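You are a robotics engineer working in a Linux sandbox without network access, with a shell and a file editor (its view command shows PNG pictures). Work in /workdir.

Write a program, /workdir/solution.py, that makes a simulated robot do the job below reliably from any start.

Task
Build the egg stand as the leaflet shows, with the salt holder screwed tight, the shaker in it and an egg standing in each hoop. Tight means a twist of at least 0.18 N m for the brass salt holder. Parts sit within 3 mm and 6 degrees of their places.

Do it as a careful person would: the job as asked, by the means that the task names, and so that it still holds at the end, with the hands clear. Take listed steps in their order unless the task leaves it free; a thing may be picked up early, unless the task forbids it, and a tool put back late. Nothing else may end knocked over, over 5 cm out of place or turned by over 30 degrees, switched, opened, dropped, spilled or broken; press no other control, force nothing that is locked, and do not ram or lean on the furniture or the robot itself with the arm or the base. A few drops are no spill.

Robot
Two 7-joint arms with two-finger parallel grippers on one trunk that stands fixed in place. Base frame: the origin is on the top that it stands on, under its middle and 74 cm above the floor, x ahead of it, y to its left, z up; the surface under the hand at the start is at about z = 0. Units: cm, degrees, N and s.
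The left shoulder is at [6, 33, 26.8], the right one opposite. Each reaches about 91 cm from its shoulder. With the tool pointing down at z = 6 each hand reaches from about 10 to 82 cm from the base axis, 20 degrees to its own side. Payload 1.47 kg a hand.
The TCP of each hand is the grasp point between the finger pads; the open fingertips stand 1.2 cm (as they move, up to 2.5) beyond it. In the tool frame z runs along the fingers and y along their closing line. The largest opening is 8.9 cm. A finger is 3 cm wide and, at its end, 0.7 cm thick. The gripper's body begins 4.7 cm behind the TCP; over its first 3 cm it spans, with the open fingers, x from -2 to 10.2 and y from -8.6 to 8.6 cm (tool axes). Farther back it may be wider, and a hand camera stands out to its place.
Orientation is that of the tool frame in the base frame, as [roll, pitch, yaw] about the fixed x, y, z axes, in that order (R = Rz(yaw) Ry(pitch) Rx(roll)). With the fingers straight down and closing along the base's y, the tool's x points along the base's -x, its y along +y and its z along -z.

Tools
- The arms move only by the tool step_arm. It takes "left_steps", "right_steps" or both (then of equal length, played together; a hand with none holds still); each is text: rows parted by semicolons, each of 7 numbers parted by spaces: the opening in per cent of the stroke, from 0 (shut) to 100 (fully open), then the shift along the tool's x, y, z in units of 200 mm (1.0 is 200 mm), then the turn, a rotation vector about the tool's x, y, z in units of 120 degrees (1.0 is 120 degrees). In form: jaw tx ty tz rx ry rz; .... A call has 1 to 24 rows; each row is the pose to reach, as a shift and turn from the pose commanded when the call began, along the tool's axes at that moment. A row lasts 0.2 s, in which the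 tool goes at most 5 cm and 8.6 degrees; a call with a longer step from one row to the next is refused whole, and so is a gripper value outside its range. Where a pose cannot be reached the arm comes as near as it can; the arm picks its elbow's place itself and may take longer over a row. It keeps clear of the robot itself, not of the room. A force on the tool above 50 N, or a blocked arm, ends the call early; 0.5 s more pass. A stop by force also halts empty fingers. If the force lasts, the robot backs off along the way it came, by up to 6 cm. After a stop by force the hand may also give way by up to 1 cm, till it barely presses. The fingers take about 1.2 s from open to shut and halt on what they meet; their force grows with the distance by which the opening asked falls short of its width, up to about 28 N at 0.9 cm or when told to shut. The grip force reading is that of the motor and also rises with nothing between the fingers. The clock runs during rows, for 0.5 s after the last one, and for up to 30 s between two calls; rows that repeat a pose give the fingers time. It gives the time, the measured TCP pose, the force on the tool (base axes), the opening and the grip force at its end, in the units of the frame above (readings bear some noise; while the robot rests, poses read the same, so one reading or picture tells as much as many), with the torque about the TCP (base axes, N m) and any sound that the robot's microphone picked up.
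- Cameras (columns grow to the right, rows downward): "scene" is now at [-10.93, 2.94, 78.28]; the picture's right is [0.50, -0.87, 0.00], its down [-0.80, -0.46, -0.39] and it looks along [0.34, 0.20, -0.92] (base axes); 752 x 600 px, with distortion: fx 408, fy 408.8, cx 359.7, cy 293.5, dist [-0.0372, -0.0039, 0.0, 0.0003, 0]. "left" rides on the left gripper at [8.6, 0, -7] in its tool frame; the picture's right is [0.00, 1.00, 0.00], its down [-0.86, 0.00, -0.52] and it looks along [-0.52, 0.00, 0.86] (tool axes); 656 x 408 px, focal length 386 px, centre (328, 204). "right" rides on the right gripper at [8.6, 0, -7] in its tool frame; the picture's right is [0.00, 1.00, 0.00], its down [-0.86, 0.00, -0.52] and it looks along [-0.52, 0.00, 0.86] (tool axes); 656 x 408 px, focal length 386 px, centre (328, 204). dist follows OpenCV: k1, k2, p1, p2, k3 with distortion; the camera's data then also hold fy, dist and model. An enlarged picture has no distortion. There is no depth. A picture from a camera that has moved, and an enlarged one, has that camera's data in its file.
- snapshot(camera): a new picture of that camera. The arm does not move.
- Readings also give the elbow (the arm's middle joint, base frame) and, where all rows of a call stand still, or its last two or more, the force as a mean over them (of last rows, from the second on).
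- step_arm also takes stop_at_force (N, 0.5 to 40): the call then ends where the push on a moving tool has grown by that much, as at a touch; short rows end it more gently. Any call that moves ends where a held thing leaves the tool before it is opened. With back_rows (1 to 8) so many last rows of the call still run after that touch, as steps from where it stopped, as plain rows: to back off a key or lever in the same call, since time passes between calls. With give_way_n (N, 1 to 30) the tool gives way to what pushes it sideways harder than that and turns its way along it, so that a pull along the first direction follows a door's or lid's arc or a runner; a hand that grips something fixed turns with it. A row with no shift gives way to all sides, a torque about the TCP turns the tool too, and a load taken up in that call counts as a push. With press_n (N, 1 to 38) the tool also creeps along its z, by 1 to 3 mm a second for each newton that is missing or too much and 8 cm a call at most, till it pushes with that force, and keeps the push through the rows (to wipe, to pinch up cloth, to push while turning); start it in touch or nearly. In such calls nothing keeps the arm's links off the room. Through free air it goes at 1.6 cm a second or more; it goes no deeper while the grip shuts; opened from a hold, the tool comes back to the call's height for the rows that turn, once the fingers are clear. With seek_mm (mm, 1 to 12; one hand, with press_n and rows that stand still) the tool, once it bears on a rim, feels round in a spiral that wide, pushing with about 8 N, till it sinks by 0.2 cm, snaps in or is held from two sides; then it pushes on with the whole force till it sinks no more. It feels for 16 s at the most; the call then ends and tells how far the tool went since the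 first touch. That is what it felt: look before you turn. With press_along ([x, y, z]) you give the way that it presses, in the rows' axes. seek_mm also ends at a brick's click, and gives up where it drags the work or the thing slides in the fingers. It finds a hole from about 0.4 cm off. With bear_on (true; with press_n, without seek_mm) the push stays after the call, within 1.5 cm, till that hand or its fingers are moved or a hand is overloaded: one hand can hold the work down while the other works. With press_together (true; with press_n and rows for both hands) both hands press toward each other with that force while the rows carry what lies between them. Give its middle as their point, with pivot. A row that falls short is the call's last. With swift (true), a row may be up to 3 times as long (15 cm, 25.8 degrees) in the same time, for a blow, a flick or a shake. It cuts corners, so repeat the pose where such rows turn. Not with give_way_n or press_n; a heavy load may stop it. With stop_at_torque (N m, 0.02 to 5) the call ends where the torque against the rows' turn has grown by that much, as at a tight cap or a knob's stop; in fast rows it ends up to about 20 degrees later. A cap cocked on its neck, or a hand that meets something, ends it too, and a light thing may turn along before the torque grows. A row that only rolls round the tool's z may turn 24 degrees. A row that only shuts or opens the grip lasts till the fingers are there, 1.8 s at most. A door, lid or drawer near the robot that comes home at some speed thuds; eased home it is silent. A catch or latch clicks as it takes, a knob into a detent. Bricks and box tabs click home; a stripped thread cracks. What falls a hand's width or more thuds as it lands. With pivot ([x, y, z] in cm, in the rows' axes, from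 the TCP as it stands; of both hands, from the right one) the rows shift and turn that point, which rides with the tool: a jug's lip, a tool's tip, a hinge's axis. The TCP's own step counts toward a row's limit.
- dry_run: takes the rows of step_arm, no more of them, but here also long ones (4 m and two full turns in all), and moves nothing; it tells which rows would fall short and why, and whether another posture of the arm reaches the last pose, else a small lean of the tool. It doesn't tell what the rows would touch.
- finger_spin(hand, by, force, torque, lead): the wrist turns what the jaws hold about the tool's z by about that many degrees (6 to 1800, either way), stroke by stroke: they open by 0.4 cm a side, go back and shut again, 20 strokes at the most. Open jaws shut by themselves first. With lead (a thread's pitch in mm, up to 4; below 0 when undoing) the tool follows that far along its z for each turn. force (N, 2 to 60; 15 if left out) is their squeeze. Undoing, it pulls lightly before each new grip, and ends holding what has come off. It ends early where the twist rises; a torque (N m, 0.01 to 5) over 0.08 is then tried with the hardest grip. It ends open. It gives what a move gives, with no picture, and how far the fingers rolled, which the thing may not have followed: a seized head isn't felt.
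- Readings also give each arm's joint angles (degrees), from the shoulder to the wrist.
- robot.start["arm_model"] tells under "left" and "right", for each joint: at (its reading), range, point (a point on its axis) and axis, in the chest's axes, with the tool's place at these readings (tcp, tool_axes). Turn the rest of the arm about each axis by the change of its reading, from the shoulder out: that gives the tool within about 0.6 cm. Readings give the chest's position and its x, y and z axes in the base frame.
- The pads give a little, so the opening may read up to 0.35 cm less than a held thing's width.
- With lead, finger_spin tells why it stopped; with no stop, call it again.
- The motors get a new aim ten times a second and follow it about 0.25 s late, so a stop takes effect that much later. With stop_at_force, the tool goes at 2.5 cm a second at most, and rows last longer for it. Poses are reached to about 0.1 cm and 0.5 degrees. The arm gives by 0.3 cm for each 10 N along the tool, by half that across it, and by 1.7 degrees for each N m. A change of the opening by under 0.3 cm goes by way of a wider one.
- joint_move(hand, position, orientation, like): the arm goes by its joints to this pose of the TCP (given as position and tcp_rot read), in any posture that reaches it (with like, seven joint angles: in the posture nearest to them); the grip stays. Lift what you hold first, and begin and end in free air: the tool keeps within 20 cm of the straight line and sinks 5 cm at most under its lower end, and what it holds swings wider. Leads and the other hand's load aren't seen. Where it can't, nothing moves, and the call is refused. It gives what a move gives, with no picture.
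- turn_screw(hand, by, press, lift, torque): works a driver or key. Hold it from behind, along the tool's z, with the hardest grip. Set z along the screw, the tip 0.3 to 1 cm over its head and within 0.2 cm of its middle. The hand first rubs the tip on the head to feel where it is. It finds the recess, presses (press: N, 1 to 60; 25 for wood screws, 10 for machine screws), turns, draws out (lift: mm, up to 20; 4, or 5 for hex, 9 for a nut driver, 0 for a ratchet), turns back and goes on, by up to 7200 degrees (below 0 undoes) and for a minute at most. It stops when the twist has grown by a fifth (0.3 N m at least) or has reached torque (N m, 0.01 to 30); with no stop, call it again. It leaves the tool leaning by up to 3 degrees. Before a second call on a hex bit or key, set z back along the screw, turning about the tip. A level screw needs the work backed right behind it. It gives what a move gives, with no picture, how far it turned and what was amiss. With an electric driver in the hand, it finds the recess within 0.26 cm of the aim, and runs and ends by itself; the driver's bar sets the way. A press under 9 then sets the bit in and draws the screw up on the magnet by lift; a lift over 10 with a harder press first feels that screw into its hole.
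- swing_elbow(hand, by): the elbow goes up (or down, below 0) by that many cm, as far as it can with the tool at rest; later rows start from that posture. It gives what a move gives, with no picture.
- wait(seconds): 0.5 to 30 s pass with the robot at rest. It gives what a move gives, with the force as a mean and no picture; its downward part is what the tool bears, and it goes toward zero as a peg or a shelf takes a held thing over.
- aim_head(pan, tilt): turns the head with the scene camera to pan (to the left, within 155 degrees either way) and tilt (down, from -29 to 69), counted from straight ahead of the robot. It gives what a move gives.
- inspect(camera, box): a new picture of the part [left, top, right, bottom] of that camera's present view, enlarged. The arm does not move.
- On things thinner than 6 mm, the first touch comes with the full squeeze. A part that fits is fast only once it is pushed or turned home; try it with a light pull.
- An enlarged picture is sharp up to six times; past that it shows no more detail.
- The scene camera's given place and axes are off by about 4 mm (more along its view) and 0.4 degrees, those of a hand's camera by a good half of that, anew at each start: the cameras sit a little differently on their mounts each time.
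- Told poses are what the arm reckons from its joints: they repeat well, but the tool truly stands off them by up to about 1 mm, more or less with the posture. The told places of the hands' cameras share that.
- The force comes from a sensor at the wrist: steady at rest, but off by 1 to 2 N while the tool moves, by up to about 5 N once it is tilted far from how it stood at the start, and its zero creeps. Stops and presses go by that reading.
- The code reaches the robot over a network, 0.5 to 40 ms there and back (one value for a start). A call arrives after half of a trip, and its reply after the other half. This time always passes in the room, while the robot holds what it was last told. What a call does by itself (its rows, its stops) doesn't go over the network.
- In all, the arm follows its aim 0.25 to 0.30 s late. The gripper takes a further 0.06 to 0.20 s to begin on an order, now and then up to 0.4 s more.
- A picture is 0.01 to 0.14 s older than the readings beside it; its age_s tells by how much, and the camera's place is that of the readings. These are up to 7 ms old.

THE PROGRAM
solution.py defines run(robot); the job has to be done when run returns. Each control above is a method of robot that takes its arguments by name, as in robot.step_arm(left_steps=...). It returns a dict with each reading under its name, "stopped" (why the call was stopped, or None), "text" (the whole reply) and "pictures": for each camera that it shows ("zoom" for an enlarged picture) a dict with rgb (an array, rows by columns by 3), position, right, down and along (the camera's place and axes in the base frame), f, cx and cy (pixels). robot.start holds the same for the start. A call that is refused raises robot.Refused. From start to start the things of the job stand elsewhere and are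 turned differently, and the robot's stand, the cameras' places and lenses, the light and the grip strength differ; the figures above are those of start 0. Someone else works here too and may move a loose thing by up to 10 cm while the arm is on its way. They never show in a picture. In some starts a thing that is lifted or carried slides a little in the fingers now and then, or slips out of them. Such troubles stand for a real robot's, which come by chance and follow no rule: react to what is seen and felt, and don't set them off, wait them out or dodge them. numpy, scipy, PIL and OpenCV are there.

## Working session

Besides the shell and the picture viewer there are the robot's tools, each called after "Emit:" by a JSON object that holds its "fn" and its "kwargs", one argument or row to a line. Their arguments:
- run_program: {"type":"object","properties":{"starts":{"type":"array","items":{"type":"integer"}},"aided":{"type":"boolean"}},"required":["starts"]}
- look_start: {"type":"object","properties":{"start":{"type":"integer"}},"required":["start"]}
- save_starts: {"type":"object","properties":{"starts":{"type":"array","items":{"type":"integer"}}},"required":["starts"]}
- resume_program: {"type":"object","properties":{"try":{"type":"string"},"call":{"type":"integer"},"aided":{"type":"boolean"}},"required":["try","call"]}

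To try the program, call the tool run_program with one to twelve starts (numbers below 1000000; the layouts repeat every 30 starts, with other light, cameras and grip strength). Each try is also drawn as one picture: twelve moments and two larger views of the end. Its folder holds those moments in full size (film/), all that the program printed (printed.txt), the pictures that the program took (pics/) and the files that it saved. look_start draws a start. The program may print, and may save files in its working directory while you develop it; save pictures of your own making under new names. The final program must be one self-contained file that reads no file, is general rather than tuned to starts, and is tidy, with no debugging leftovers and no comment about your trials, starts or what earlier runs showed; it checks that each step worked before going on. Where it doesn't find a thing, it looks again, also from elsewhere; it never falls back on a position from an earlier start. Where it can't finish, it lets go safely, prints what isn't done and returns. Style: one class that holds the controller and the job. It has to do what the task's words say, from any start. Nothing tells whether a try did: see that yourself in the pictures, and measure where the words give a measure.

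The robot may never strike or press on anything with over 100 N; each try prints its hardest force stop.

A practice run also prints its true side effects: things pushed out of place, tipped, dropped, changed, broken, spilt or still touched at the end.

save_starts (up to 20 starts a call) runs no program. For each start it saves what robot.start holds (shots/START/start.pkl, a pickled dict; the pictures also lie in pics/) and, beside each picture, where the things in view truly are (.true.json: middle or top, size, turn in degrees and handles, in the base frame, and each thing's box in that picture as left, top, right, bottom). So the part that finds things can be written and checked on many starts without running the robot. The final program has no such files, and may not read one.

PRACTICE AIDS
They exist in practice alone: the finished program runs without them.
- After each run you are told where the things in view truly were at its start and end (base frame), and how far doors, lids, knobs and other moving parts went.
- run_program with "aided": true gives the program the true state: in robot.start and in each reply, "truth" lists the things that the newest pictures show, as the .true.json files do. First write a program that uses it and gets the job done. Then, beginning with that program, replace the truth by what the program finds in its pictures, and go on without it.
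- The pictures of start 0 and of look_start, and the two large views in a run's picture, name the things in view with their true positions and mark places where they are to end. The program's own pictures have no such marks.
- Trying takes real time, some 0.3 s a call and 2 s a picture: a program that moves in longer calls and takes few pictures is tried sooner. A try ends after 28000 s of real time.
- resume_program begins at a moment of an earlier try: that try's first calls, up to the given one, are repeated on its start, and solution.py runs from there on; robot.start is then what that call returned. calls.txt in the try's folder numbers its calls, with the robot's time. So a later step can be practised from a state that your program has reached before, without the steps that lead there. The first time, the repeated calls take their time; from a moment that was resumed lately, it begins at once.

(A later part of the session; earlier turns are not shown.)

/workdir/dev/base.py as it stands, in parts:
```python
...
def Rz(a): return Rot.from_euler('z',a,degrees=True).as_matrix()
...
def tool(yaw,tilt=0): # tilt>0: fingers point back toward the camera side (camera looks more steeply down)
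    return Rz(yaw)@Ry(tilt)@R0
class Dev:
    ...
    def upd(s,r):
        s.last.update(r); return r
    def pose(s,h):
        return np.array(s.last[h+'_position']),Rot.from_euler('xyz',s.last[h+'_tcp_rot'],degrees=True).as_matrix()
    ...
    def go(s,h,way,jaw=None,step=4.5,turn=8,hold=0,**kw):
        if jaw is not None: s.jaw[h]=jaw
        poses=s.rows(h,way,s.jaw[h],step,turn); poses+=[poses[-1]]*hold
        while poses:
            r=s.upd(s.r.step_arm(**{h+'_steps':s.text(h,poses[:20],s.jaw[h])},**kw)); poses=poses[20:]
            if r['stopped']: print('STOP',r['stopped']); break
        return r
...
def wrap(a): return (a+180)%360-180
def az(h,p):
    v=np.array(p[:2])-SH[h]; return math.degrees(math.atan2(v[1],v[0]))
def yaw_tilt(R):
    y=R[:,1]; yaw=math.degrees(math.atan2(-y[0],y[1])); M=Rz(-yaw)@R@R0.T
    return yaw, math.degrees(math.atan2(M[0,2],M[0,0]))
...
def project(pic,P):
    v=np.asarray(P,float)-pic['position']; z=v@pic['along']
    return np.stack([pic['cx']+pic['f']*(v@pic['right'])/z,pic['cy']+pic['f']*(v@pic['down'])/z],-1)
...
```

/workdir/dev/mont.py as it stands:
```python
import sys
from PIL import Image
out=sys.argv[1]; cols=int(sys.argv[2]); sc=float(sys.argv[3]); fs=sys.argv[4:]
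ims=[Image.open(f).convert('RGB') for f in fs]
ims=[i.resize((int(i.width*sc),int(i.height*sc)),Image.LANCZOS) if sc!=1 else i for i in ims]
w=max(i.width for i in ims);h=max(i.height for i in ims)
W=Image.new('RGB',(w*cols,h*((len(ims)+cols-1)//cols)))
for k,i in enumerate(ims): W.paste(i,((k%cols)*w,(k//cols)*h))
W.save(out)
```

Emit:
{"fn": "run_program", "kwargs": {
  "starts": [11],
  "aided": true
}}

```text
start 11: the program ran to its end; ended at 90 s after 40 calls; force stops 0; side effects: none; picture: runs/005_start11/film.png
truly, at the start (base frame, cm): egg stand foot middle [38.4, 5.2, 6.5], turned -172.0 degrees; short brass stem middle [14.3, -17.9, 1.7], turned 173.0 degrees; egg carrier middle [38.7, -16.4, 0.9], turned 59.0 degrees; long black stem middle [20.2, -2.2, 2.3], turned 25.0 degrees; blue salt shaker middle [14.1, 4.4, 3.2], turned 147.0 degrees; boiled egg middle [46.9, 41.1, 2.9], turned -27.0 degrees; boiled egg middle [9.1, 15.0, 2.9], turned 34.0 degrees; boiled egg middle [16.5, 20.5, 2.9], turned -81.0 degrees; boiled egg middle [42.1, 21.8, 2.9], turned 76.0 degrees; boiled egg middle [51.5, 32.9, 2.9], turned -133.0 degrees; boiled egg middle [31.7, 21.0, 2.9], turned 69.0 degrees; brass salt holder middle [21.8, 13.1, 1.8], turned 121.0 degrees; egg stand leaflet middle [61.9, 7.0, 13.3], turned -90.0 degrees; pulp egg flat middle [32.0, 33.0, 0.9], turned -90.0 degrees; yellow scrap tray middle [43.0, -36.0, 1.3], turned -90.0 degrees
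truly, at the end (base frame, cm): egg stand foot middle [38.4, 5.2, 6.5], turned -172.0 degrees; short brass stem middle [14.3, -17.9, 1.7], turned 173.0 degrees; egg carrier middle [38.7, -16.4, 0.9], turned 59.0 degrees; long black stem middle [20.2, -2.2, 2.3], turned 25.0 degrees; blue salt shaker middle [14.1, 4.4, 3.2], turned 147.0 degrees; boiled egg middle [46.9, 41.1, 2.9], turned -27.0 degrees; boiled egg middle [9.1, 15.0, 2.9], turned 34.0 degrees; boiled egg middle [16.5, 20.5, 2.9], turned -81.0 degrees; boiled egg middle [42.1, 21.8, 2.9], turned 76.0 degrees; boiled egg middle [51.5, 32.9, 2.9], turned -133.0 degrees; boiled egg middle [31.7, 21.0, 2.9], turned 69.0 degrees; brass salt holder middle [21.8, 13.1, 1.8], turned 121.0 degrees; egg stand leaflet middle [61.9, 7.0, 13.3], turned -90.0 degrees; pulp egg flat middle [32.0, 33.0, 0.9], turned -90.0 degrees; worn brown seal middle [33.0, -39.0, 0.4], turned -90.0 degrees; yellow scrap tray middle [43.0, -36.0, 1.3], turned -90.0 degrees
6 [49.2, -111.4, 42.5, 167.9, 23.1, 97.4, 40.6] [-15.5, -52.4, 19.69]
short brass stem 90 (408, 656, 3)
fly right [27.2 -9.7 12.9] -30 -29 err [-0.05  0.    0.01] 0.4 [72.7, -19.2, -7.9, 155.9, -40.3, 54.2, -57.2] [5.29, -37.71, 56.18]
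egg carrier 30 (408, 656, 3)
fly right [ 41.9 -18.3  18.5] -30 31 err [ 0.05  0.02 -0.03] 0.5 [116.3, -29.7, -96.9, 118.4, -4.6, 78.2, -124.7] [17.29, -44.21, 51.9]
egg carrier 90 (408, 656, 3)
fly right [ 32.4 -12.7  10.6] -30 -24 err [ 0.03 -0.02 -0.07] 0.5 [73.2, -17.2, -25.1, 157.2, -47.5, 44.3, -64.2] [6.91, -37.6, 56.2]
egg carrier 35 (408, 656, 3)
fly right [ 41.9 -18.3  12.5] -30 31 err [ 0.05  0.07 -0.  ] 0.4 [125.8, -28.4, -109.4, 122.6, -3.8, 69.4, -129.1] [19.09, -42.7, 51.8]
egg carrier 90 (408, 656, 3)
fly right [29.5 -5.6 12.3] 160 -29 err [-0.05  0.04  0.04] 0.4 [47.1, 0.8, -11.2, 135.2, 26.7, 64.2, 39.8] [10.5, -29.58, 56.01]
long black stem 30 (408, 656, 3)
fly right [16.7 -0.9 15.9] 160 31 err [-0.11  0.01 -0.04] 0.1 [52.3, -15.7, 35.8, 145.3, -24.2, 59.2, 121.1] [1.21, -34.09, 56.18]
long black stem 90 (408, 656, 3)
fly right [21.6  5.2 20.5] 0 -29 err [-0.02 -0.09  0.01] 0.1 [91.8, -12.7, -10.4, 137.9, -38.0, 56.5, -76.3] [7.0, -34.4, 56.5]
egg stand foot 30 (408, 656, 3)
fly right [33.1  5.2 18.6] 0 -34 err [0.02 0.   0.08] 0.4 [81.3, -4.7, -15.9, 135.5, -48.9, 44.6, -80.3] [7.81, -30.61, 56.4]
egg stand foot 25 (408, 656, 3)
fly right [42.1  5.2 19.6] 0 31 err [0.02 0.01 0.02] 0.4 [57.4, 36.3, -28.9, 76.0, 31.9, 100.0, -153.0] [19.5, -16.59, 47.69]
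egg stand foot 90 (408, 656, 3)
fly right [26.8  5.2 12.5] 0 -29 err [ 0.   -0.02 -0.14] 0.1 [84.3, -1.1, -13.4, 140.8, -46.3, 39.8, -73.0] [7.7, -28.6, 56.21]
egg stand foot 30 (408, 656, 3)
fly right [ 35. -40.  35.] -90 0 err [-0.08 -0.03 -0.01] 0.1 [54.5, -53.9, -39.0, 125.6, -31.0, 99.6, -66.8] [-3.72, -52.21, 47.31]
fly left [32.6  6.8 11.8] 150 -34 err [ 0.06 -0.03  0.1 ] 0.2 [33.7, 17.0, 7.5, 114.4, 4.3, 81.9, 9.6] [16.89, 24.91, 53.3]
brass salt holder 25 (408, 656, 3)
fly left [18.6 15.  17.4] 150 31 err [-0.   -0.02  0.05] 0.6 [126.1, -112.2, -33.4, 181.3, -66.3, 111.0, 84.3] [25.31, 54.5, 19.79]
brass salt holder 90 (408, 656, 3)
fly left [27.2  2.1 15.2] 170 -29 err [ 0.05  0.13 -0.03] 0.6 [153.2, -85.6, -77.2, 118.5, -50.7, 101.5, 88.9] [34.3, 41.51, 30.2]
blue salt shaker 30 (408, 656, 3)
fly left [42.1  5.7 14.6] 90 -34 err [ 0.02 -0.04  0.  ] 0.1 [171.5, -77.8, -81.8, 97.4, -76.5, 130.2, 0.6] [34.89, 32.1, 33.69]
boiled egg 25 (408, 656, 3)
```

```bash
cd /workdir; ls runs/005_start11/pics/*zoom.png; python3 dev/mont.py view/a.png 3 1 runs/005_start11/pics/*zoom.png
```

```text
runs/005_start11/pics/005_zoom.png
runs/005_start11/pics/007_zoom.png
runs/005_start11/pics/011_zoom.png
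runs/005_start11/pics/014_zoom.png
runs/005_start11/pics/016_zoom.png
runs/005_start11/pics/019_zoom.png
runs/005_start11/pics/024_zoom.png
runs/005_start11/pics/027_zoom.png
runs/005_start11/pics/032_zoom.png
runs/005_start11/pics/035_zoom.png
runs/005_start11/pics/037_zoom.png
runs/005_start11/pics/040_zoom.png
runs/005_start11/pics/044_zoom.png
runs/005_start11/pics/047_zoom.png
runs/005_start11/pics/049_zoom.png
runs/005_start11/pics/052_zoom.png
```

View /workdir/view/a.png

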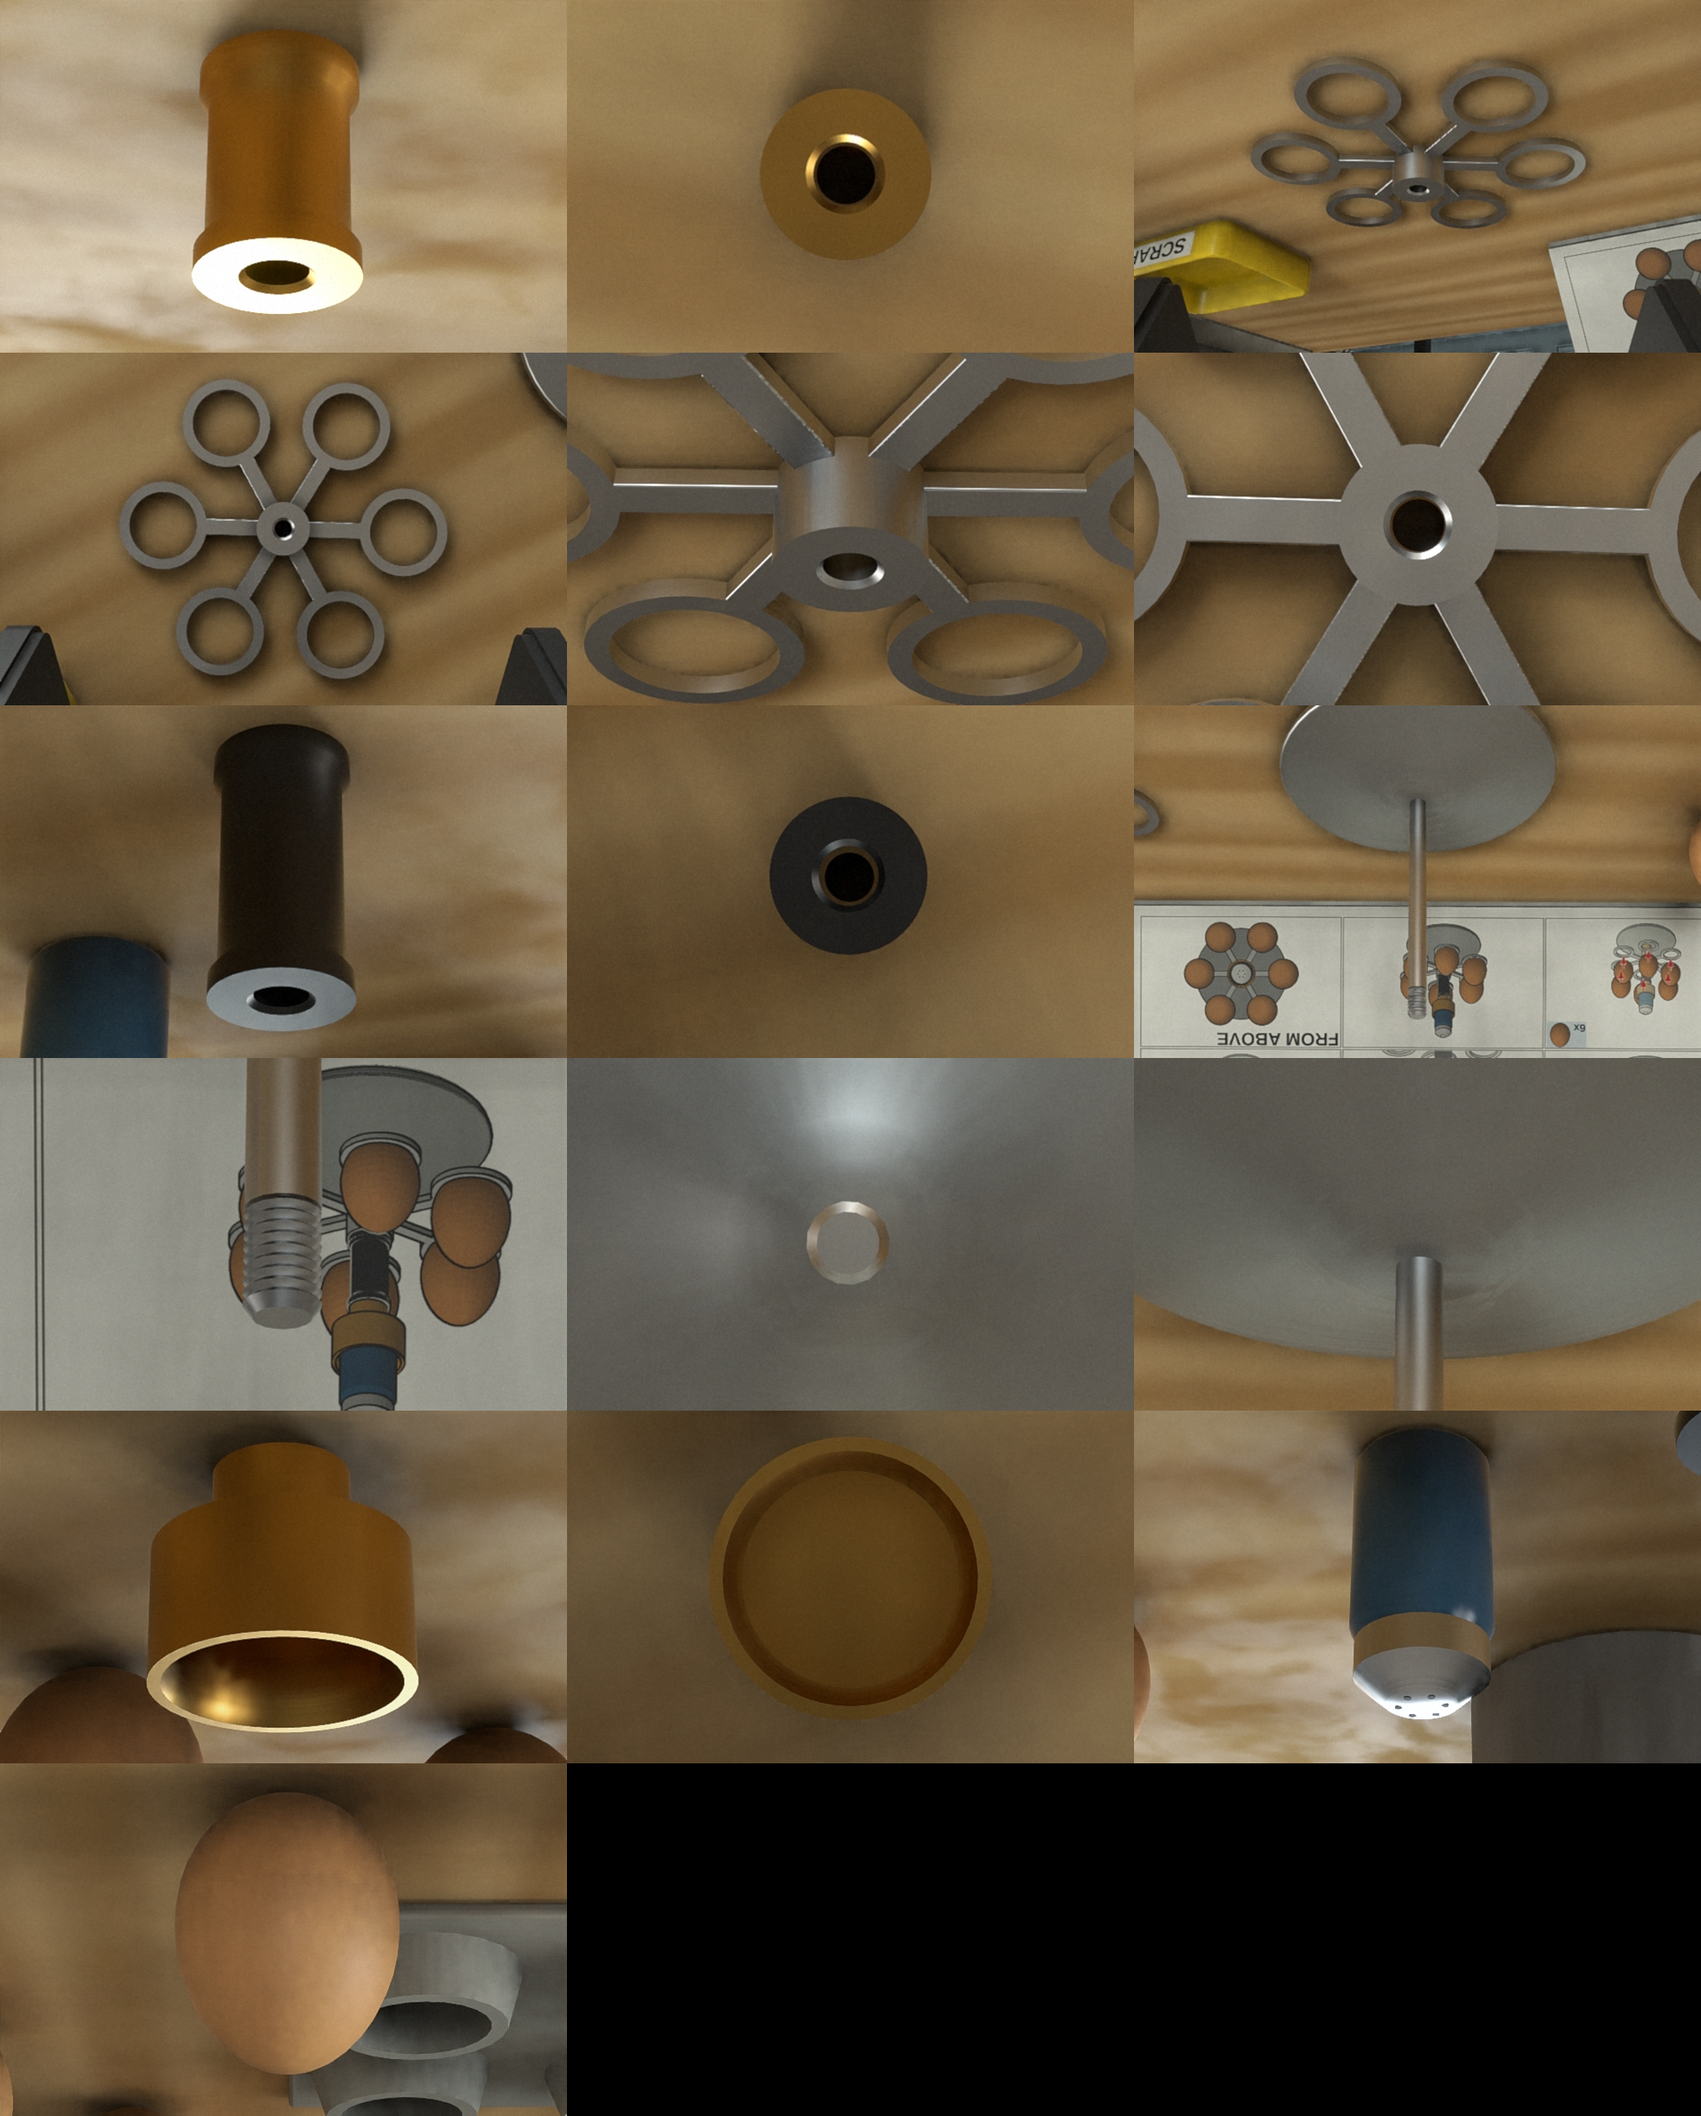

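```bash
cd /workdir; cat > dev/kin.py <<'EOF'
class Kin:
    def __init__(s,model,chest):
        s.at=np.array(model['at']); s.lo,s.hi=np.array(model['range']).T
        s.pt=np.array(model['point'])+chest; ax=np.array(model['axis']); s.ax=ax/np.linalg.norm(ax,axis=1)[:,None]
        s.tcp=np.array(model['tcp'])+chest; s.R=Rot.from_matrix(np.array(model['tool_axes']).T).as_matrix()
        s.K=np.array([np.cross(np.eye(3),a) for a in s.ax])
    def fk(s,q):
        q=np.atleast_2d(q); d=np.radians(q-s.at); n=len(q)
        R=np.tile(np.eye(3),(n,1,1)); t=np.zeros((n,3)); P=[];A=[]
        for j in range(7):
            p=R@s.pt[j]+t; P.append(p); A.append(R@s.ax[j])
            K=s.K[j]; R=R@(np.eye(3)+np.sin(d[:,j,None,None])*K+(1-np.cos(d[:,j,None,None]))*(K@K))
            t=p-R@s.pt[j]
        return R@s.tcp+t,R@s.R,np.stack(P,1),np.stack(A,1)
    def ik(s,p,R,q,it=40):
        q=np.array(np.atleast_2d(q),float); free=[0,1,3,4,5,6]
        for i in range(it):
            pp,RR,P,A=s.fk(q)
            e=np.concatenate([p-pp,20*Rot.from_matrix(R@RR.transpose(0,2,1)).as_rotvec()],1)
            J=np.concatenate([np.cross(A,pp[:,None]-P),20*A],2)[:,free]
            dq=np.linalg.solve(J@J.transpose(0,2,1)+np.eye(6)*2,J@e[...,None])[...,0]
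            dq*=np.minimum(1,0.4/np.abs(dq).max(1).clip(1e-9))[:,None]
            q[:,free]+=np.degrees(dq); q[:,6]=wrap(q[:,6])
        return q,np.linalg.norm(e,axis=1)
def jm(d,h,p,R,j3=0,like=None):
    k=Kin(d.r.start['arm_model'][h],np.array(d.r.start['chest position'])); sg=-1 if h=='left' else 1
    w=np.array(p)-R[:,2]*24.7; a=az(h,w); y,t=yaw_tilt(R)
    q,e=k.ik(np.array(p,float),R,[sg*a-j3,0,j3,110,0,70,-sg*wrap(y-a+180)])
    t0=time.time(); T0=d.last['time']
    try: r=d.upd(d.r.joint_move(hand=h,position=[float(v) for v in p],orientation=[float(v) for v in Rot.from_matrix(R).as_euler('xyz',degrees=True)],like=[float(v) for v in q[0]]))
    except d.r.Refused as ex: print('refused',np.round(q[0]),e,ex); return None
    print('jm',h,np.round(p,1),'want',np.round(q[0],1),np.round(e,2),'got',r[h+'_joint angles'],'pos',r[h+'_position'],r[h+'_tcp_rot'],'dt',round(r['time']-T0,1),round(time.time()-t0,1),r['stopped'])
    return r
EOF
cat dev/base.py dev/kin.py > solution.py; cat >> solution.py <<'EOF'
def run(robot):
    d=Dev(robot)
    r=jm(d,'left',[35,55,35],tool(120)); print(r['text'])
    jm(d,'right',[35,-10,35],tool(-90))
    r=jm(d,'right',[35,-10,35],tool(-90),j3=30)
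    r=d.go('right',[([35,-10,20],tool(-90))]); print(r['right_joint angles'])
    r=d.go('right',[([35,-10,35],tool(-90))]); print(r['right_joint angles'])
    sc=robot.start['pictures']['scene']
    out=[]
    def shot(c,rad):
        u,v=project(sc,c); s=rad*sc['f']/((np.array(c)-sc['position'])@sc['along'])
        z=robot.inspect(camera='scene',box=[int(u-s*1.25),int(v-s),int(u+s*1.25),int(v+s)])['pictures']['zoom']
        out.append((z,d.pose('right'),d.last['right_width']))
    al=np.array([25,0,45])-sc['position']; al/=np.linalg.norm(al); z=np.array([0,1.,0]); z-=al*(al@z); z/=np.linalg.norm(z)
    R=np.stack([al,np.cross(z,al),z],1)
    for RR in (R@Rz(180),R@Rz(90)):
        if jm(d,'right',[25,3,45],RR) is None: continue
        for j in (100,55,25,0):
            r=d.go('right',[([25,3,45],RR)],jaw=j,hold=6); print(j,r['right_width'],r['right_finger_force'])
            shot(np.array([25,3,45])-z*6,13)
    pickle.dump(out,open('grip.pkl','wb'))
    robot.snapshot(camera='scene')
    jm(d,'right',[30,-20,30],tool(-90))
    for j in (100,60,50,36,25,0):
        r=d.go('right',[([30,-20,30],tool(-90))],jaw=j,hold=6); print(j,r['right_width'],r['right_finger_force']); robot.snapshot(camera='right')
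EOF
```

```text
(no output)
```

Emit:
{"fn": "run_program", "kwargs": {
  "starts": [11],
  "aided": true
}}

```text
start 11: the program ran to its end; ended at 50 s after 37 calls; force stops 0; side effects: none; picture: runs/006_start11/film.png
truly, at the start (base frame, cm): egg stand foot middle [38.4, 5.2, 6.5], turned -172.0 degrees; short brass stem middle [14.3, -17.9, 1.7], turned 173.0 degrees; egg carrier middle [38.7, -16.4, 0.9], turned 59.0 degrees; long black stem middle [20.2, -2.2, 2.3], turned 25.0 degrees; blue salt shaker middle [14.1, 4.4, 3.2], turned 147.0 degrees; boiled egg middle [46.9, 41.1, 2.9], turned -27.0 degrees; boiled egg middle [9.1, 15.0, 2.9], turned 34.0 degrees; boiled egg middle [16.5, 20.5, 2.9], turned -81.0 degrees; boiled egg middle [42.1, 21.8, 2.9], turned 76.0 degrees; boiled egg middle [51.5, 32.9, 2.9], turned -133.0 degrees; boiled egg middle [31.7, 21.0, 2.9], turned 69.0 degrees; brass salt holder middle [21.8, 13.1, 1.8], turned 121.0 degrees; egg stand leaflet middle [61.9, 7.0, 13.3], turned -90.0 degrees; pulp egg flat middle [32.0, 33.0, 0.9], turned -90.0 degrees; yellow scrap tray middle [43.0, -36.0, 1.3], turned -90.0 degrees
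truly, at the end (base frame, cm): egg stand foot middle [38.4, 5.2, 6.5], turned -172.0 degrees; short brass stem middle [14.3, -17.9, 1.7], turned 173.0 degrees; egg carrier middle [38.7, -16.4, 0.9], turned 59.0 degrees; long black stem middle [20.2, -2.2, 2.3], turned 25.0 degrees; blue salt shaker middle [14.1, 4.4, 3.2], turned 147.0 degrees; boiled egg middle [46.9, 41.1, 2.9], turned -27.0 degrees; boiled egg middle [9.1, 15.0, 2.9], turned 34.0 degrees; boiled egg middle [16.5, 20.5, 2.9], turned -81.0 degrees; boiled egg middle [42.1, 21.8, 2.9], turned 76.0 degrees; boiled egg middle [51.5, 32.9, 2.9], turned -133.0 degrees; boiled egg middle [31.7, 21.0, 2.9], turned 69.0 degrees; brass salt holder middle [21.8, 13.1, 1.8], turned 121.0 degrees; worn brown seal middle [33.0, -39.0, 0.4], turned -90.0 degrees; new red seal middle [25.0, -39.0, 0.4], turned -90.0 degrees; yellow scrap tray middle [43.0, -36.0, 1.3], turned -90.0 degrees; pulp egg flat middle [32.0, 33.0, 0.9], turned -90.0 degrees
jm left [35 55 35] want [-37.2 -22.    0.  118.7   0.   83.3 -97.2] [0.] got [-34.9, -22.0, -1.9, 118.6, -0.7, 83.4, -96.5] pos [34.97, 55.01, 34.95] [179.9, -0.1, -60.0] dt 2.7 3.0 None
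time: 2.7
left_position: [34.97, 55.01, 34.95]
left_tcp_rot: [179.9, -0.1, -60.0]
left_force: [0.2, -0.1, -0.1]
left_moment: [0.01, 0.03, 0.0]
left_width: 8.88
left_finger_force: 0.0
left_joint angles: [-34.9, -22.0, -1.9, 118.6, -0.7, 83.4, -96.5]
left_elbow: [0.91, 29.71, 55.91]
right_position: [39.0, -4.19, 30.76]
right_tcp_rot: [180.0, 0.1, 179.8]
right_force: [0.2, 0.0, 0.1]
right_moment: [0.0, 0.02, 0.0]
right_width: 8.88
right_finger_force: 0.0
right_joint angles: [36.4, -8.0, 4.4, 112.6, 0.6, 75.4, -139.2]
right_elbow: [6.6, -32.0, 56.5]
chest position: [0.0, -0.01, 26.82]
chest axes: [[1.0, 0.0, 0.0], [0.0, 1.0, 0.0], [0.0, 0.0, 1.0]]
head pan, tilt: [2.2, 63.9]
jm right [ 35 -10  35] want [ 38.4 -20.8   0.  117.7   0.   83.1 -51.6] [0.] got [37.2, -20.9, 0.9, 117.8, 0.3, 83.1, -52.0] pos [35.01, -10.04, 34.98] [179.9, 0.0, 90.1] dt 2.5 1.8 None
jm right [ 35 -10  35] want [  0.  -24.9  30.  117.3  12.2  84.7 -63.5] [0.] got [0.8, -24.7, 29.3, 117.3, 12.0, 84.7, -63.4] pos [34.99, -9.99, 35.01] [-179.9, -0.1, 90.2] dt 1.5 2.5 None
[2.9, -20.7, 33.2, 139.1, 12.8, 59.2, -62.0]
[1.8, -24.8, 28.7, 117.5, 11.7, 84.4, -62.7]
jm right [25  3 45] want [  43.8  -48.9    0.   155.1  104.8   48.1 -157.8] [0.] got [42.0, -49.0, 1.1, 155.2, 104.9, 49.3, -157.1] pos [24.99, 2.99, 44.99] [90.4, -44.2, 179.5] dt 2.6 1.8 None
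100 8.88 0.1
55 4.88 0.1
25 2.2 0.2
0 0.0 22.5
jm right [25  3 45] want [ 43.8 -48.9   0.  155.1 104.8  48.1 112.2] [0.] got [44.6, -48.9, -0.6, 155.0, 104.3, 47.6, 112.3] pos [24.98, 3.01, 45.01] [90.5, 45.9, -179.7] dt 6.1 5.4 None
100 8.85 0.2
55 4.85 0.1
25 2.25 0.1
0 0.0 22.7
jm right [ 30 -20  30] want [ 28.4 -41.2   0.  140.1   0.   81.1 -61.6] [0.] got [28.9, -41.0, -0.3, 140.0, -0.3, 81.1, -61.5] pos [30.01, -20.03, 29.94] [-179.9, 0.1, 90.2] dt 4.3 4.2 None
100 8.85 0.1
60 5.35 0.0
50 4.45 0.1
36 3.25 0.1
25 2.25 0.2
0 0.0 22.7
```

```bash
cd /workdir; R=$(ls -d runs/* | tail -1); echo $R; ls $R $R/pics | tr '\n' ' '; cut -c1-260 $R/printed.txt | head -50
```

```text
runs/006_start11
runs/006_start11: calls.txt film film.png grip.pkl pics printed.txt solution.py  runs/006_start11/pics: 000_left.json 000_left.png 000_right.json 000_right.png 000_scene.json 000_scene.png 010_zoom.json 010_zoom.png 012_zoom.json 012_zoom.png 015_zoom.json 015_zoom.png 017_zoom.json 017_zoom.png 021_zoom.json 021_zoom.png 023_zoom.json 023_zoom.png 026_zoom.json 026_zoom.png 028_zoom.json 028_zoom.png 029_scene.json 029_scene.png 033_right.json 033_right.png 035_right.json 035_right.png 037_right.json 037_right.png 040_right.json 040_right.png 042_right.json 042_right.png 044_right.json 044_right.png jm left [35 55 35] want [-37.2 -22.    0.  118.7   0.   83.3 -97.2] [0.] got [-34.9, -22.0, -1.9, 118.6, -0.7, 83.4, -96.5] pos [34.97, 55.01, 34.95] [179.9, -0.1, -60.0] dt 2.7 3.0 None
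time: 2.7
left_position: [34.97, 55.01, 34.95]
left_tcp_rot: [179.9, -0.1, -60.0]
left_force: [0.2, -0.1, -0.1]
left_moment: [0.01, 0.03, 0.0]
left_width: 8.88
left_finger_force: 0.0
left_joint angles: [-34.9, -22.0, -1.9, 118.6, -0.7, 83.4, -96.5]
left_elbow: [0.91, 29.71, 55.91]
right_position: [39.0, -4.19, 30.76]
right_tcp_rot: [180.0, 0.1, 179.8]
right_force: [0.2, 0.0, 0.1]
right_moment: [0.0, 0.02, 0.0]
right_width: 8.88
right_finger_force: 0.0
right_joint angles: [36.4, -8.0, 4.4, 112.6, 0.6, 75.4, -139.2]
right_elbow: [6.6, -32.0, 56.5]
chest position: [0.0, -0.01, 26.82]
chest axes: [[1.0, 0.0, 0.0], [0.0, 1.0, 0.0], [0.0, 0.0, 1.0]]
head pan, tilt: [2.2, 63.9]
jm right [ 35 -10  35] want [ 38.4 -20.8   0.  117.7   0.   83.1 -51.6] [0.] got [37.2, -20.9, 0.9, 117.8, 0.3, 83.1, -52.0] pos [35.01, -10.04, 34.98] [179.9, 0.0, 90.1] dt 2.5 1.8 None
jm right [ 35 -10  35] want [  0.  -24.9  30.  117.3  12.2  84.7 -63.5] [0.] got [0.8, -24.7, 29.3, 117.3, 12.0, 84.7, -63.4] pos [34.99, -9.99, 35.01] [-179.9, -0.1, 90.2] dt 1.5 2.5 None
[2.9, -20.7, 33.2, 139.1, 12.8, 59.2, -62.0]
[1.8, -24.8, 28.7, 117.5, 11.7, 84.4, -62.7]
jm right [25  3 45] want [  43.8  -48.9    0.   155.1  104.8   48.1 -157.8] [0.] got [42.0, -49.0, 1.1, 155.2, 104.9, 49.3, -157.1] pos [24.99, 2.99, 44.99] [90.4, -44.2, 179.5] dt 2.6 1.8 None
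100 8.88 0.1
55 4.88 0.1
25 2.2 0.2
0 0.0 22.5
jm right [25  3 45] want [ 43.8 -48.9   0.  155.1 104.8  48.1 112.2] [0.] got [44.6, -48.9, -0.6, 155.0, 104.3, 47.6, 112.3] pos [24.98, 3.01, 45.01] [90.5, 45.9, -179.7] dt 6.1 5.4 None
100 8.85 0.2
55 4.85 0.1
25 2.25 0.1
0 0.0 22.7
jm right [ 30 -20  30] want [ 28.4 -41.2   0.  140.1   0.   81.1 -61.6] [0.] got [28.9, -41.0, -0.3, 140.0, -0.3, 81.1, -61.5] pos [30.01, -20.03, 29.94] [-179.9, 0.1, 90.2] dt 4.3 4.2 None
100 8.85 0.1
60 5.35 0.0
50 4.45 0.1
36 3.25 0.1
25 2.25 0.2
0 0.0 22.7
```

```bash
cd /workdir; cat > dev/t1.py <<'EOF'
import pickle,cv2,numpy as np,sys
sys.path.insert(0,'dev')
from base import *
out=pickle.load(open('runs/006_start11/grip.pkl','rb'))
ims=[]
for i in (0,1,2,4,6):
    z,(p,R),w=out[i]; S=20
    u,v=np.meshgrid(np.arange(-17*S,4*S)/S,np.arange(-12*S,12*S)/S)
    P=p+u[...,None]*R[:,2]+v[...,None]*R[:,1 if i<4 else 0]
    m=project(z,P).astype(np.float32); im=cv2.remap(z['rgb'],m[...,0],m[...,1],cv2.INTER_LINEAR)
    im=(255*(im/255)**0.6).astype(np.uint8)
    for k in range(-16,4,2): cv2.line(im,((k+17)*S,0),((k+17)*S,24*S),(255,0,0) if k==0 else (0,255,255),1) if k%4==0 else None
    for k in range(-12,12,2): cv2.line(im,(0,(k+12)*S),(21*S,(k+12)*S),(255,0,0) if k==0 else (0,255,255),1) if k%4==0 else None
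    ims.append(im)
ims.append(ims[0]*0)
cv2.imwrite('view/a.png',np.vstack([np.hstack(ims[:3]),np.hstack(ims[3:])])[...,::-1])
EOF
python3 dev/t1.py; python3 dev/mont.py view/b.png 3 0.7 runs/006_start11/pics/0[34]*right.png
```

```text
(no output)
```

View /workdir/view/a.png

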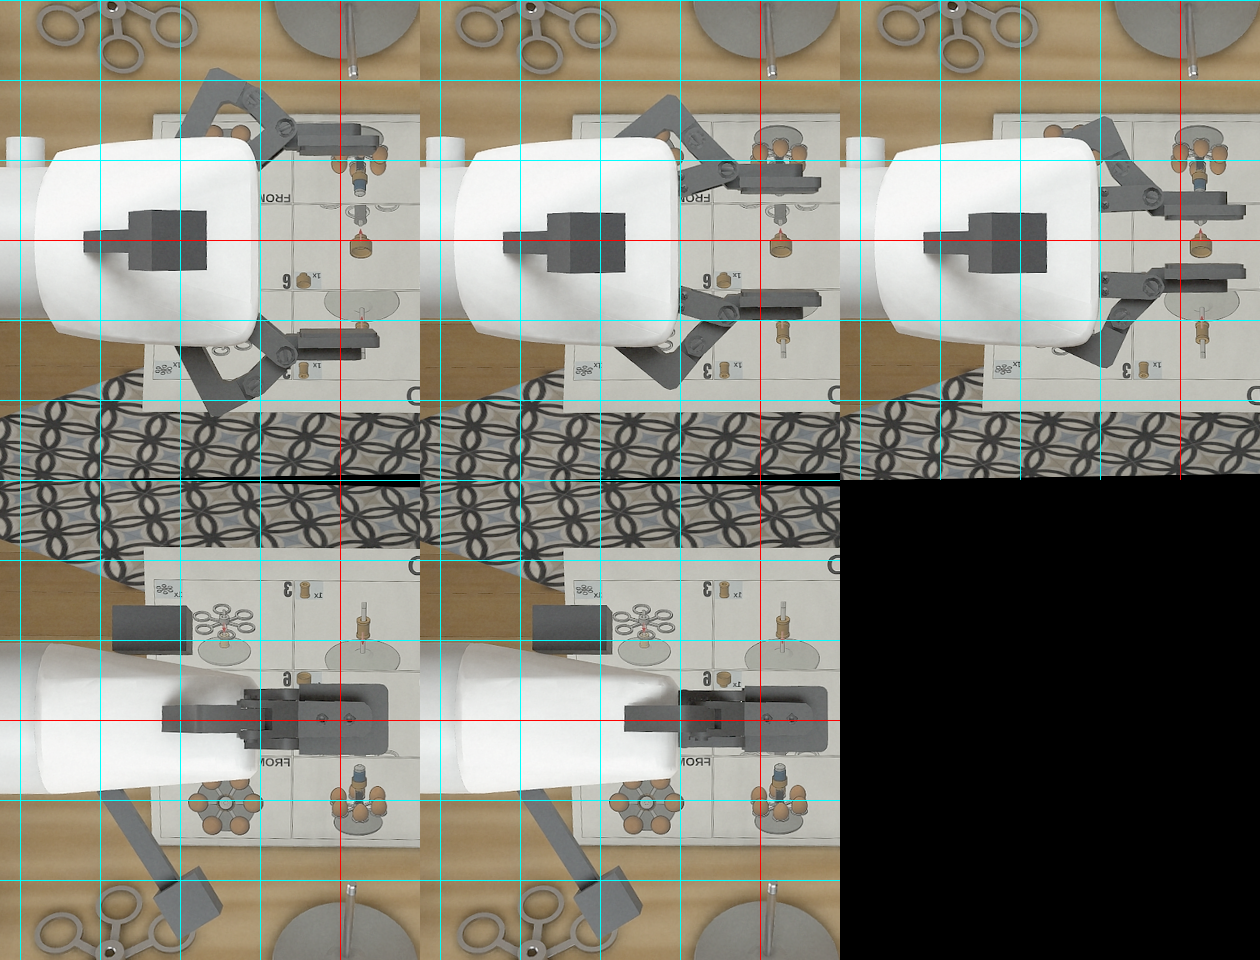

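View /workdir/view/b.png

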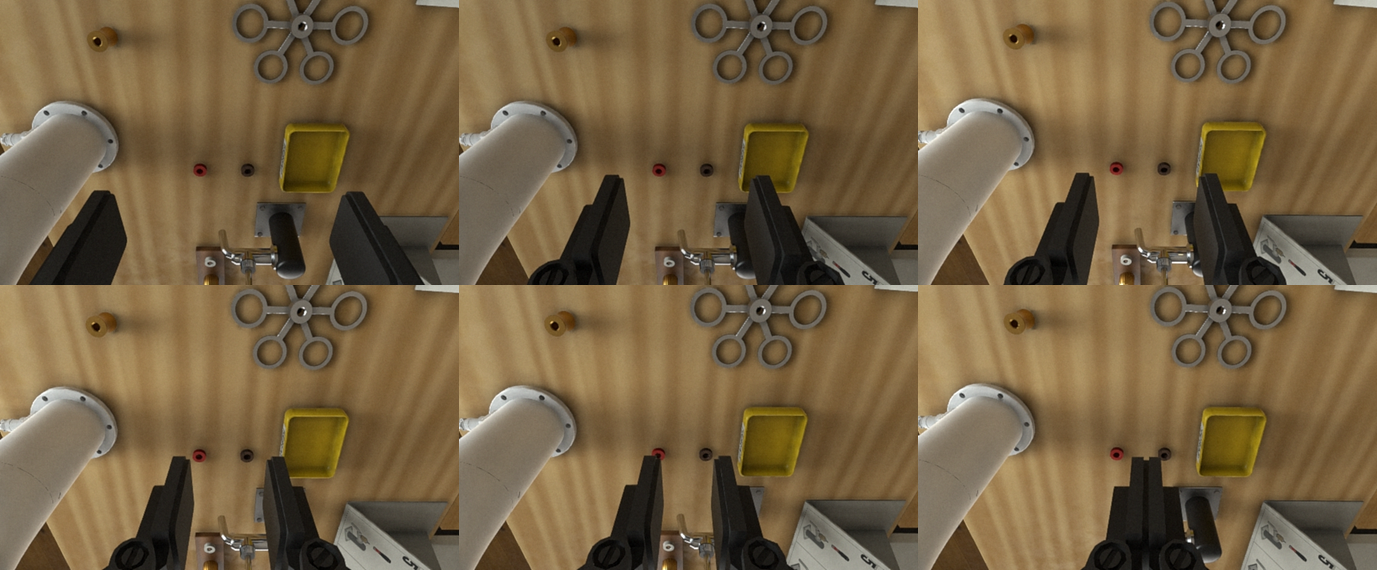

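```bash
cd /workdir
cat > dev/vis0.py <<'EOF'
import cv2, numpy as np, json
from scipy.spatial.transform import Rotation as Rot
def load(path):
    d=json.load(open(path[:-4]+'.json')); d={k:(np.array(v) if isinstance(v,list) else v) for k,v in d.items()}
    d['rgb']=cv2.imread(path)[...,::-1].copy(); return d
def project(pic,P):
    v=np.asarray(P,float)-pic['position']; z=v@pic['along']
    return np.stack([pic['cx']+pic['f']*(v@pic['right'])/z,pic['cy']+pic['f']*(v@pic['down'])/z],-1)
def sideview(pic,c,hw,z0,z1,S=60):
    """resample on the vertical plane through c that faces the camera"""
    d=np.array(c)-pic['position']; d[2]=0; d/=np.linalg.norm(d); r=np.array([d[1],-d[0],0])
    u,v=np.meshgrid(np.arange(-hw*S,hw*S)/S,np.arange(z1*S,z0*S,-1)/S)
    P=np.array([c[0],c[1],0])+u[...,None]*r+v[...,None]*np.array([0,0,1])
    m=project(pic,P).astype(np.float32); return cv2.remap(pic['rgb'],m[...,0],m[...,1],cv2.INTER_CUBIC)
EOF
cat > dev/t2.py <<'EOF'
import sys; sys.path.insert(0,'dev')
from vis0 import *
D='runs/005_start11/pics/'
def prof(n,c,h,rmax):
    p=load(D+f'{n:03d}_zoom.png'); g=np.sqrt(p['rgb'].astype(np.float32))
    best=None; r=np.arange(0.1,rmax,0.004); a=np.linspace(0,2*np.pi,90,endpoint=False)
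    def radial(c):
        P=np.stack([c[0]+r[:,None]*np.cos(a),c[1]+r[:,None]*np.sin(a),h+0*r[:,None]*a],-1)
        m=project(p,P).astype(np.float32); s=cv2.remap(cv2.GaussianBlur(g,(0,0),1),m[...,0],m[...,1],cv2.INTER_LINEAR)
        return np.minimum(np.linalg.norm(s[4:]-s[:-4],axis=2),1.0).mean(1)
    c=np.array(c,float)
    for st,k in((0.05,9),(0.01,5),(0.003,4)):
        c=max((c+[i*st,j*st] for i in range(-k,k+1) for j in range(-k,k+1)),key=lambda c:(radial(c)**4).sum())
    v=radial(c); pk=[(round(r[i+2],3),round(float(v[i]),2)) for i in range(5,len(v)-5) if v[i]==v[i-5:i+6].max() and v[i]>0.3*v.max()]
    print(n,np.round(c,2),[(float(a),b) for a,b in pk])
prof(7,(14.3,-17.9),3.4,1.4); prof(27,(20.2,-2.2),4.6,1.4); prof(19,(38.7,-16.4),1.8,1.5); prof(37,(38.4,5.2),12.9,0.6); prof(47,(21.8,13.1),3.6,2.3)
for k in range(6):
    a=np.radians(59+60*k); prof(14,(38.7+6.3*np.cos(a),-16.4+6.3*np.sin(a)),0.45,2.5)
EOF
python3 dev/t2.py
```

```text
7 [ 14.26 -17.81] [(0.144, 0.31), (0.188, 0.31), (0.296, 0.32), (0.34, 0.31), (0.4, 1.0), (0.404, 1.0), (0.408, 1.0), (0.412, 1.0), (0.416, 1.0), (0.42, 1.0), (0.564, 0.89), (1.212, 0.82)]
27 [20.23 -2.18] [(0.152, 0.43), (0.204, 0.36), (0.272, 0.38), (0.376, 1.0), (0.464, 0.93), (0.564, 0.79), (1.204, 1.0), (1.208, 1.0), (1.212, 1.0), (1.216, 1.0), (1.22, 1.0)]
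19 [ 38.61 -16.42] [(0.408, 1.0), (0.412, 1.0), (0.416, 1.0), (0.42, 1.0), (0.424, 1.0), (0.428, 1.0), (0.432, 1.0), (0.436, 1.0), (0.44, 1.0), (0.444, 1.0), (0.564, 0.88), (1.316, 0.55)]
37 [38.42  5.14] [(0.304, 0.69), (0.4, 0.9)]
47 [21.87 13.19] [(1.604, 0.43), (1.68, 0.37), (1.88, 0.91), (2.096, 0.58)]
14 [ 41.91 -11.14] [(1.74, 0.69), (2.276, 0.55)]
14 [ 35.67 -10.97] [(1.74, 0.74), (2.276, 0.51)]
14 [ 32.39 -16.29] [(1.74, 0.75), (2.272, 0.46)]
14 [ 35.37 -21.79] [(1.744, 0.71), (2.272, 0.45)]
14 [ 41.61 -21.96] [(1.744, 0.58), (2.272, 0.44)]
14 [ 44.88 -16.64] [(1.74, 0.63), (2.28, 0.45)]
```

```bash
cd /workdir; mkdir -p src; cat > src/a_head.py <<'EOF'
"""Builds the egg stand of the leaflet with the two arms, guided by the hand cameras.

Lengths are in cm, angles in degrees, forces in N; places are in the robot's base frame.
"""
import math
from types import SimpleNamespace as Record

import cv2
import numpy as np
from scipy import ndimage
from scipy.spatial.transform import Rotation

UP = np.array([0.0, 0.0, 1.0])
HANDS = ("left", "right")


# ---------------------------------------------------------------- small geometry

def unit(v):
    return v / np.maximum(np.linalg.norm(v, axis=-1, keepdims=True), 1e-9)


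def wrap(angle):
    return (angle + 180.0) % 360.0 - 180.0


def turn(vector):
    """Rotation matrix of a rotation vector given in degrees."""
    return Rotation.from_rotvec(vector, degrees=True).as_matrix()


def heading(angle):
    a = np.radians(angle)
    return np.stack([np.cos(a), np.sin(a), np.zeros_like(a)], -1)


def bearing(v):
    return np.degrees(np.arctan2(v[..., 1], v[..., 0]))


def angle_between(a, b):
    return np.degrees(np.arccos(np.clip(np.sum(unit(a) * unit(b), -1), -1.0, 1.0)))


def shortest_turn(a, b):
    """The least rotation that takes direction a to direction b."""
    axis = np.cross(a, b)
    if np.linalg.norm(axis) < 1e-9:
        axis = np.cross(a, [1.0, 0.3, 0.1])
    return turn(unit(axis) * angle_between(a, b))


def flat_distance(a, b):
    return np.linalg.norm((np.asarray(a) - np.asarray(b))[..., :2], axis=-1)


def tool_axes(yaw, tilt=0.0):
    """Tool frame whose camera faces along yaw; tilt > 0 lifts the camera over the fingers."""
    angles = np.stack(np.broadcast_arrays(tilt, yaw), -1)
    return Rotation.from_euler("yz", angles, degrees=True).as_matrix() @ np.diag([-1.0, 1.0, -1.0])
EOF
cat > dev/t3.py <<'EOF'
import sys; sys.path.insert(0,'dev')
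from vis0 import *
D='runs/005_start11/pics/'
ims=[]
for n,c,hw,z0,z1,S in ((5,(14.26,-17.81),2,-1.5,4.5,90),(24,(20.23,-2.18),2,-1,5.5,83),(44,(21.8,13.1),2.6,-1.3,5,85),(49,(14.1,4.4),2,-1.2,7,66),(52,(42.1,21.8),2.7,-0.6,6.4,77),(35,(38.42,5.14),1,10.5,13.5,180)):
    p=load(D+f'{n:03d}_zoom.png'); im=sideview(p,c,hw,z0,z1,S); im=cv2.resize(im,(im.shape[1],540))
    im=(255*(im/255)**0.7).astype(np.uint8)
    for z in np.arange(np.ceil(z0*2)/2,z1,0.5):
        y=int((z1-z)/(z1-z0)*540); cv2.line(im,(0,y),(im.shape[1],y),(0,255,255) if z%1==0 else (0,120,120),1) if z%1==0 else cv2.line(im,(0,y),(25,y),(0,255,255),1); cv2.putText(im,str(z),(0,y-2),0,0.35,(255,255,255))
    ims.append(im)
a=np.hstack(ims[:3]); b=np.hstack(ims[3:]); w=max(a.shape[1],b.shape[1])
cv2.imwrite('view/a.png',np.vstack([np.pad(x,((0,0),(0,w-x.shape[1]),(0,0))) for x in (a,b)])[...,::-1])
EOF
python3 dev/t3.py
```

```text
Traceback (most recent call last):
  File "/workdir/dev/t3.py", line 6, in <module>
    p=load(D+f'{n:03d}_zoom.png'); im=sideview(p,c,hw,z0,z1,S); im=cv2.resize(im,(im.shape[1],540))
                                      ~~~~~~~~^^^^^^^^^^^^^^^^
  File "/workdir/dev/vis0.py", line 11, in sideview
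    d=np.array(c)-pic['position']; d[2]=0; d/=np.linalg.norm(d); r=np.array([d[1],-d[0],0])
      ~~~~~~~~~~~^~~~~~~~~~~~~~~~
ValueError: operands could not be broadcast together with shapes (2,) (3,) 
```

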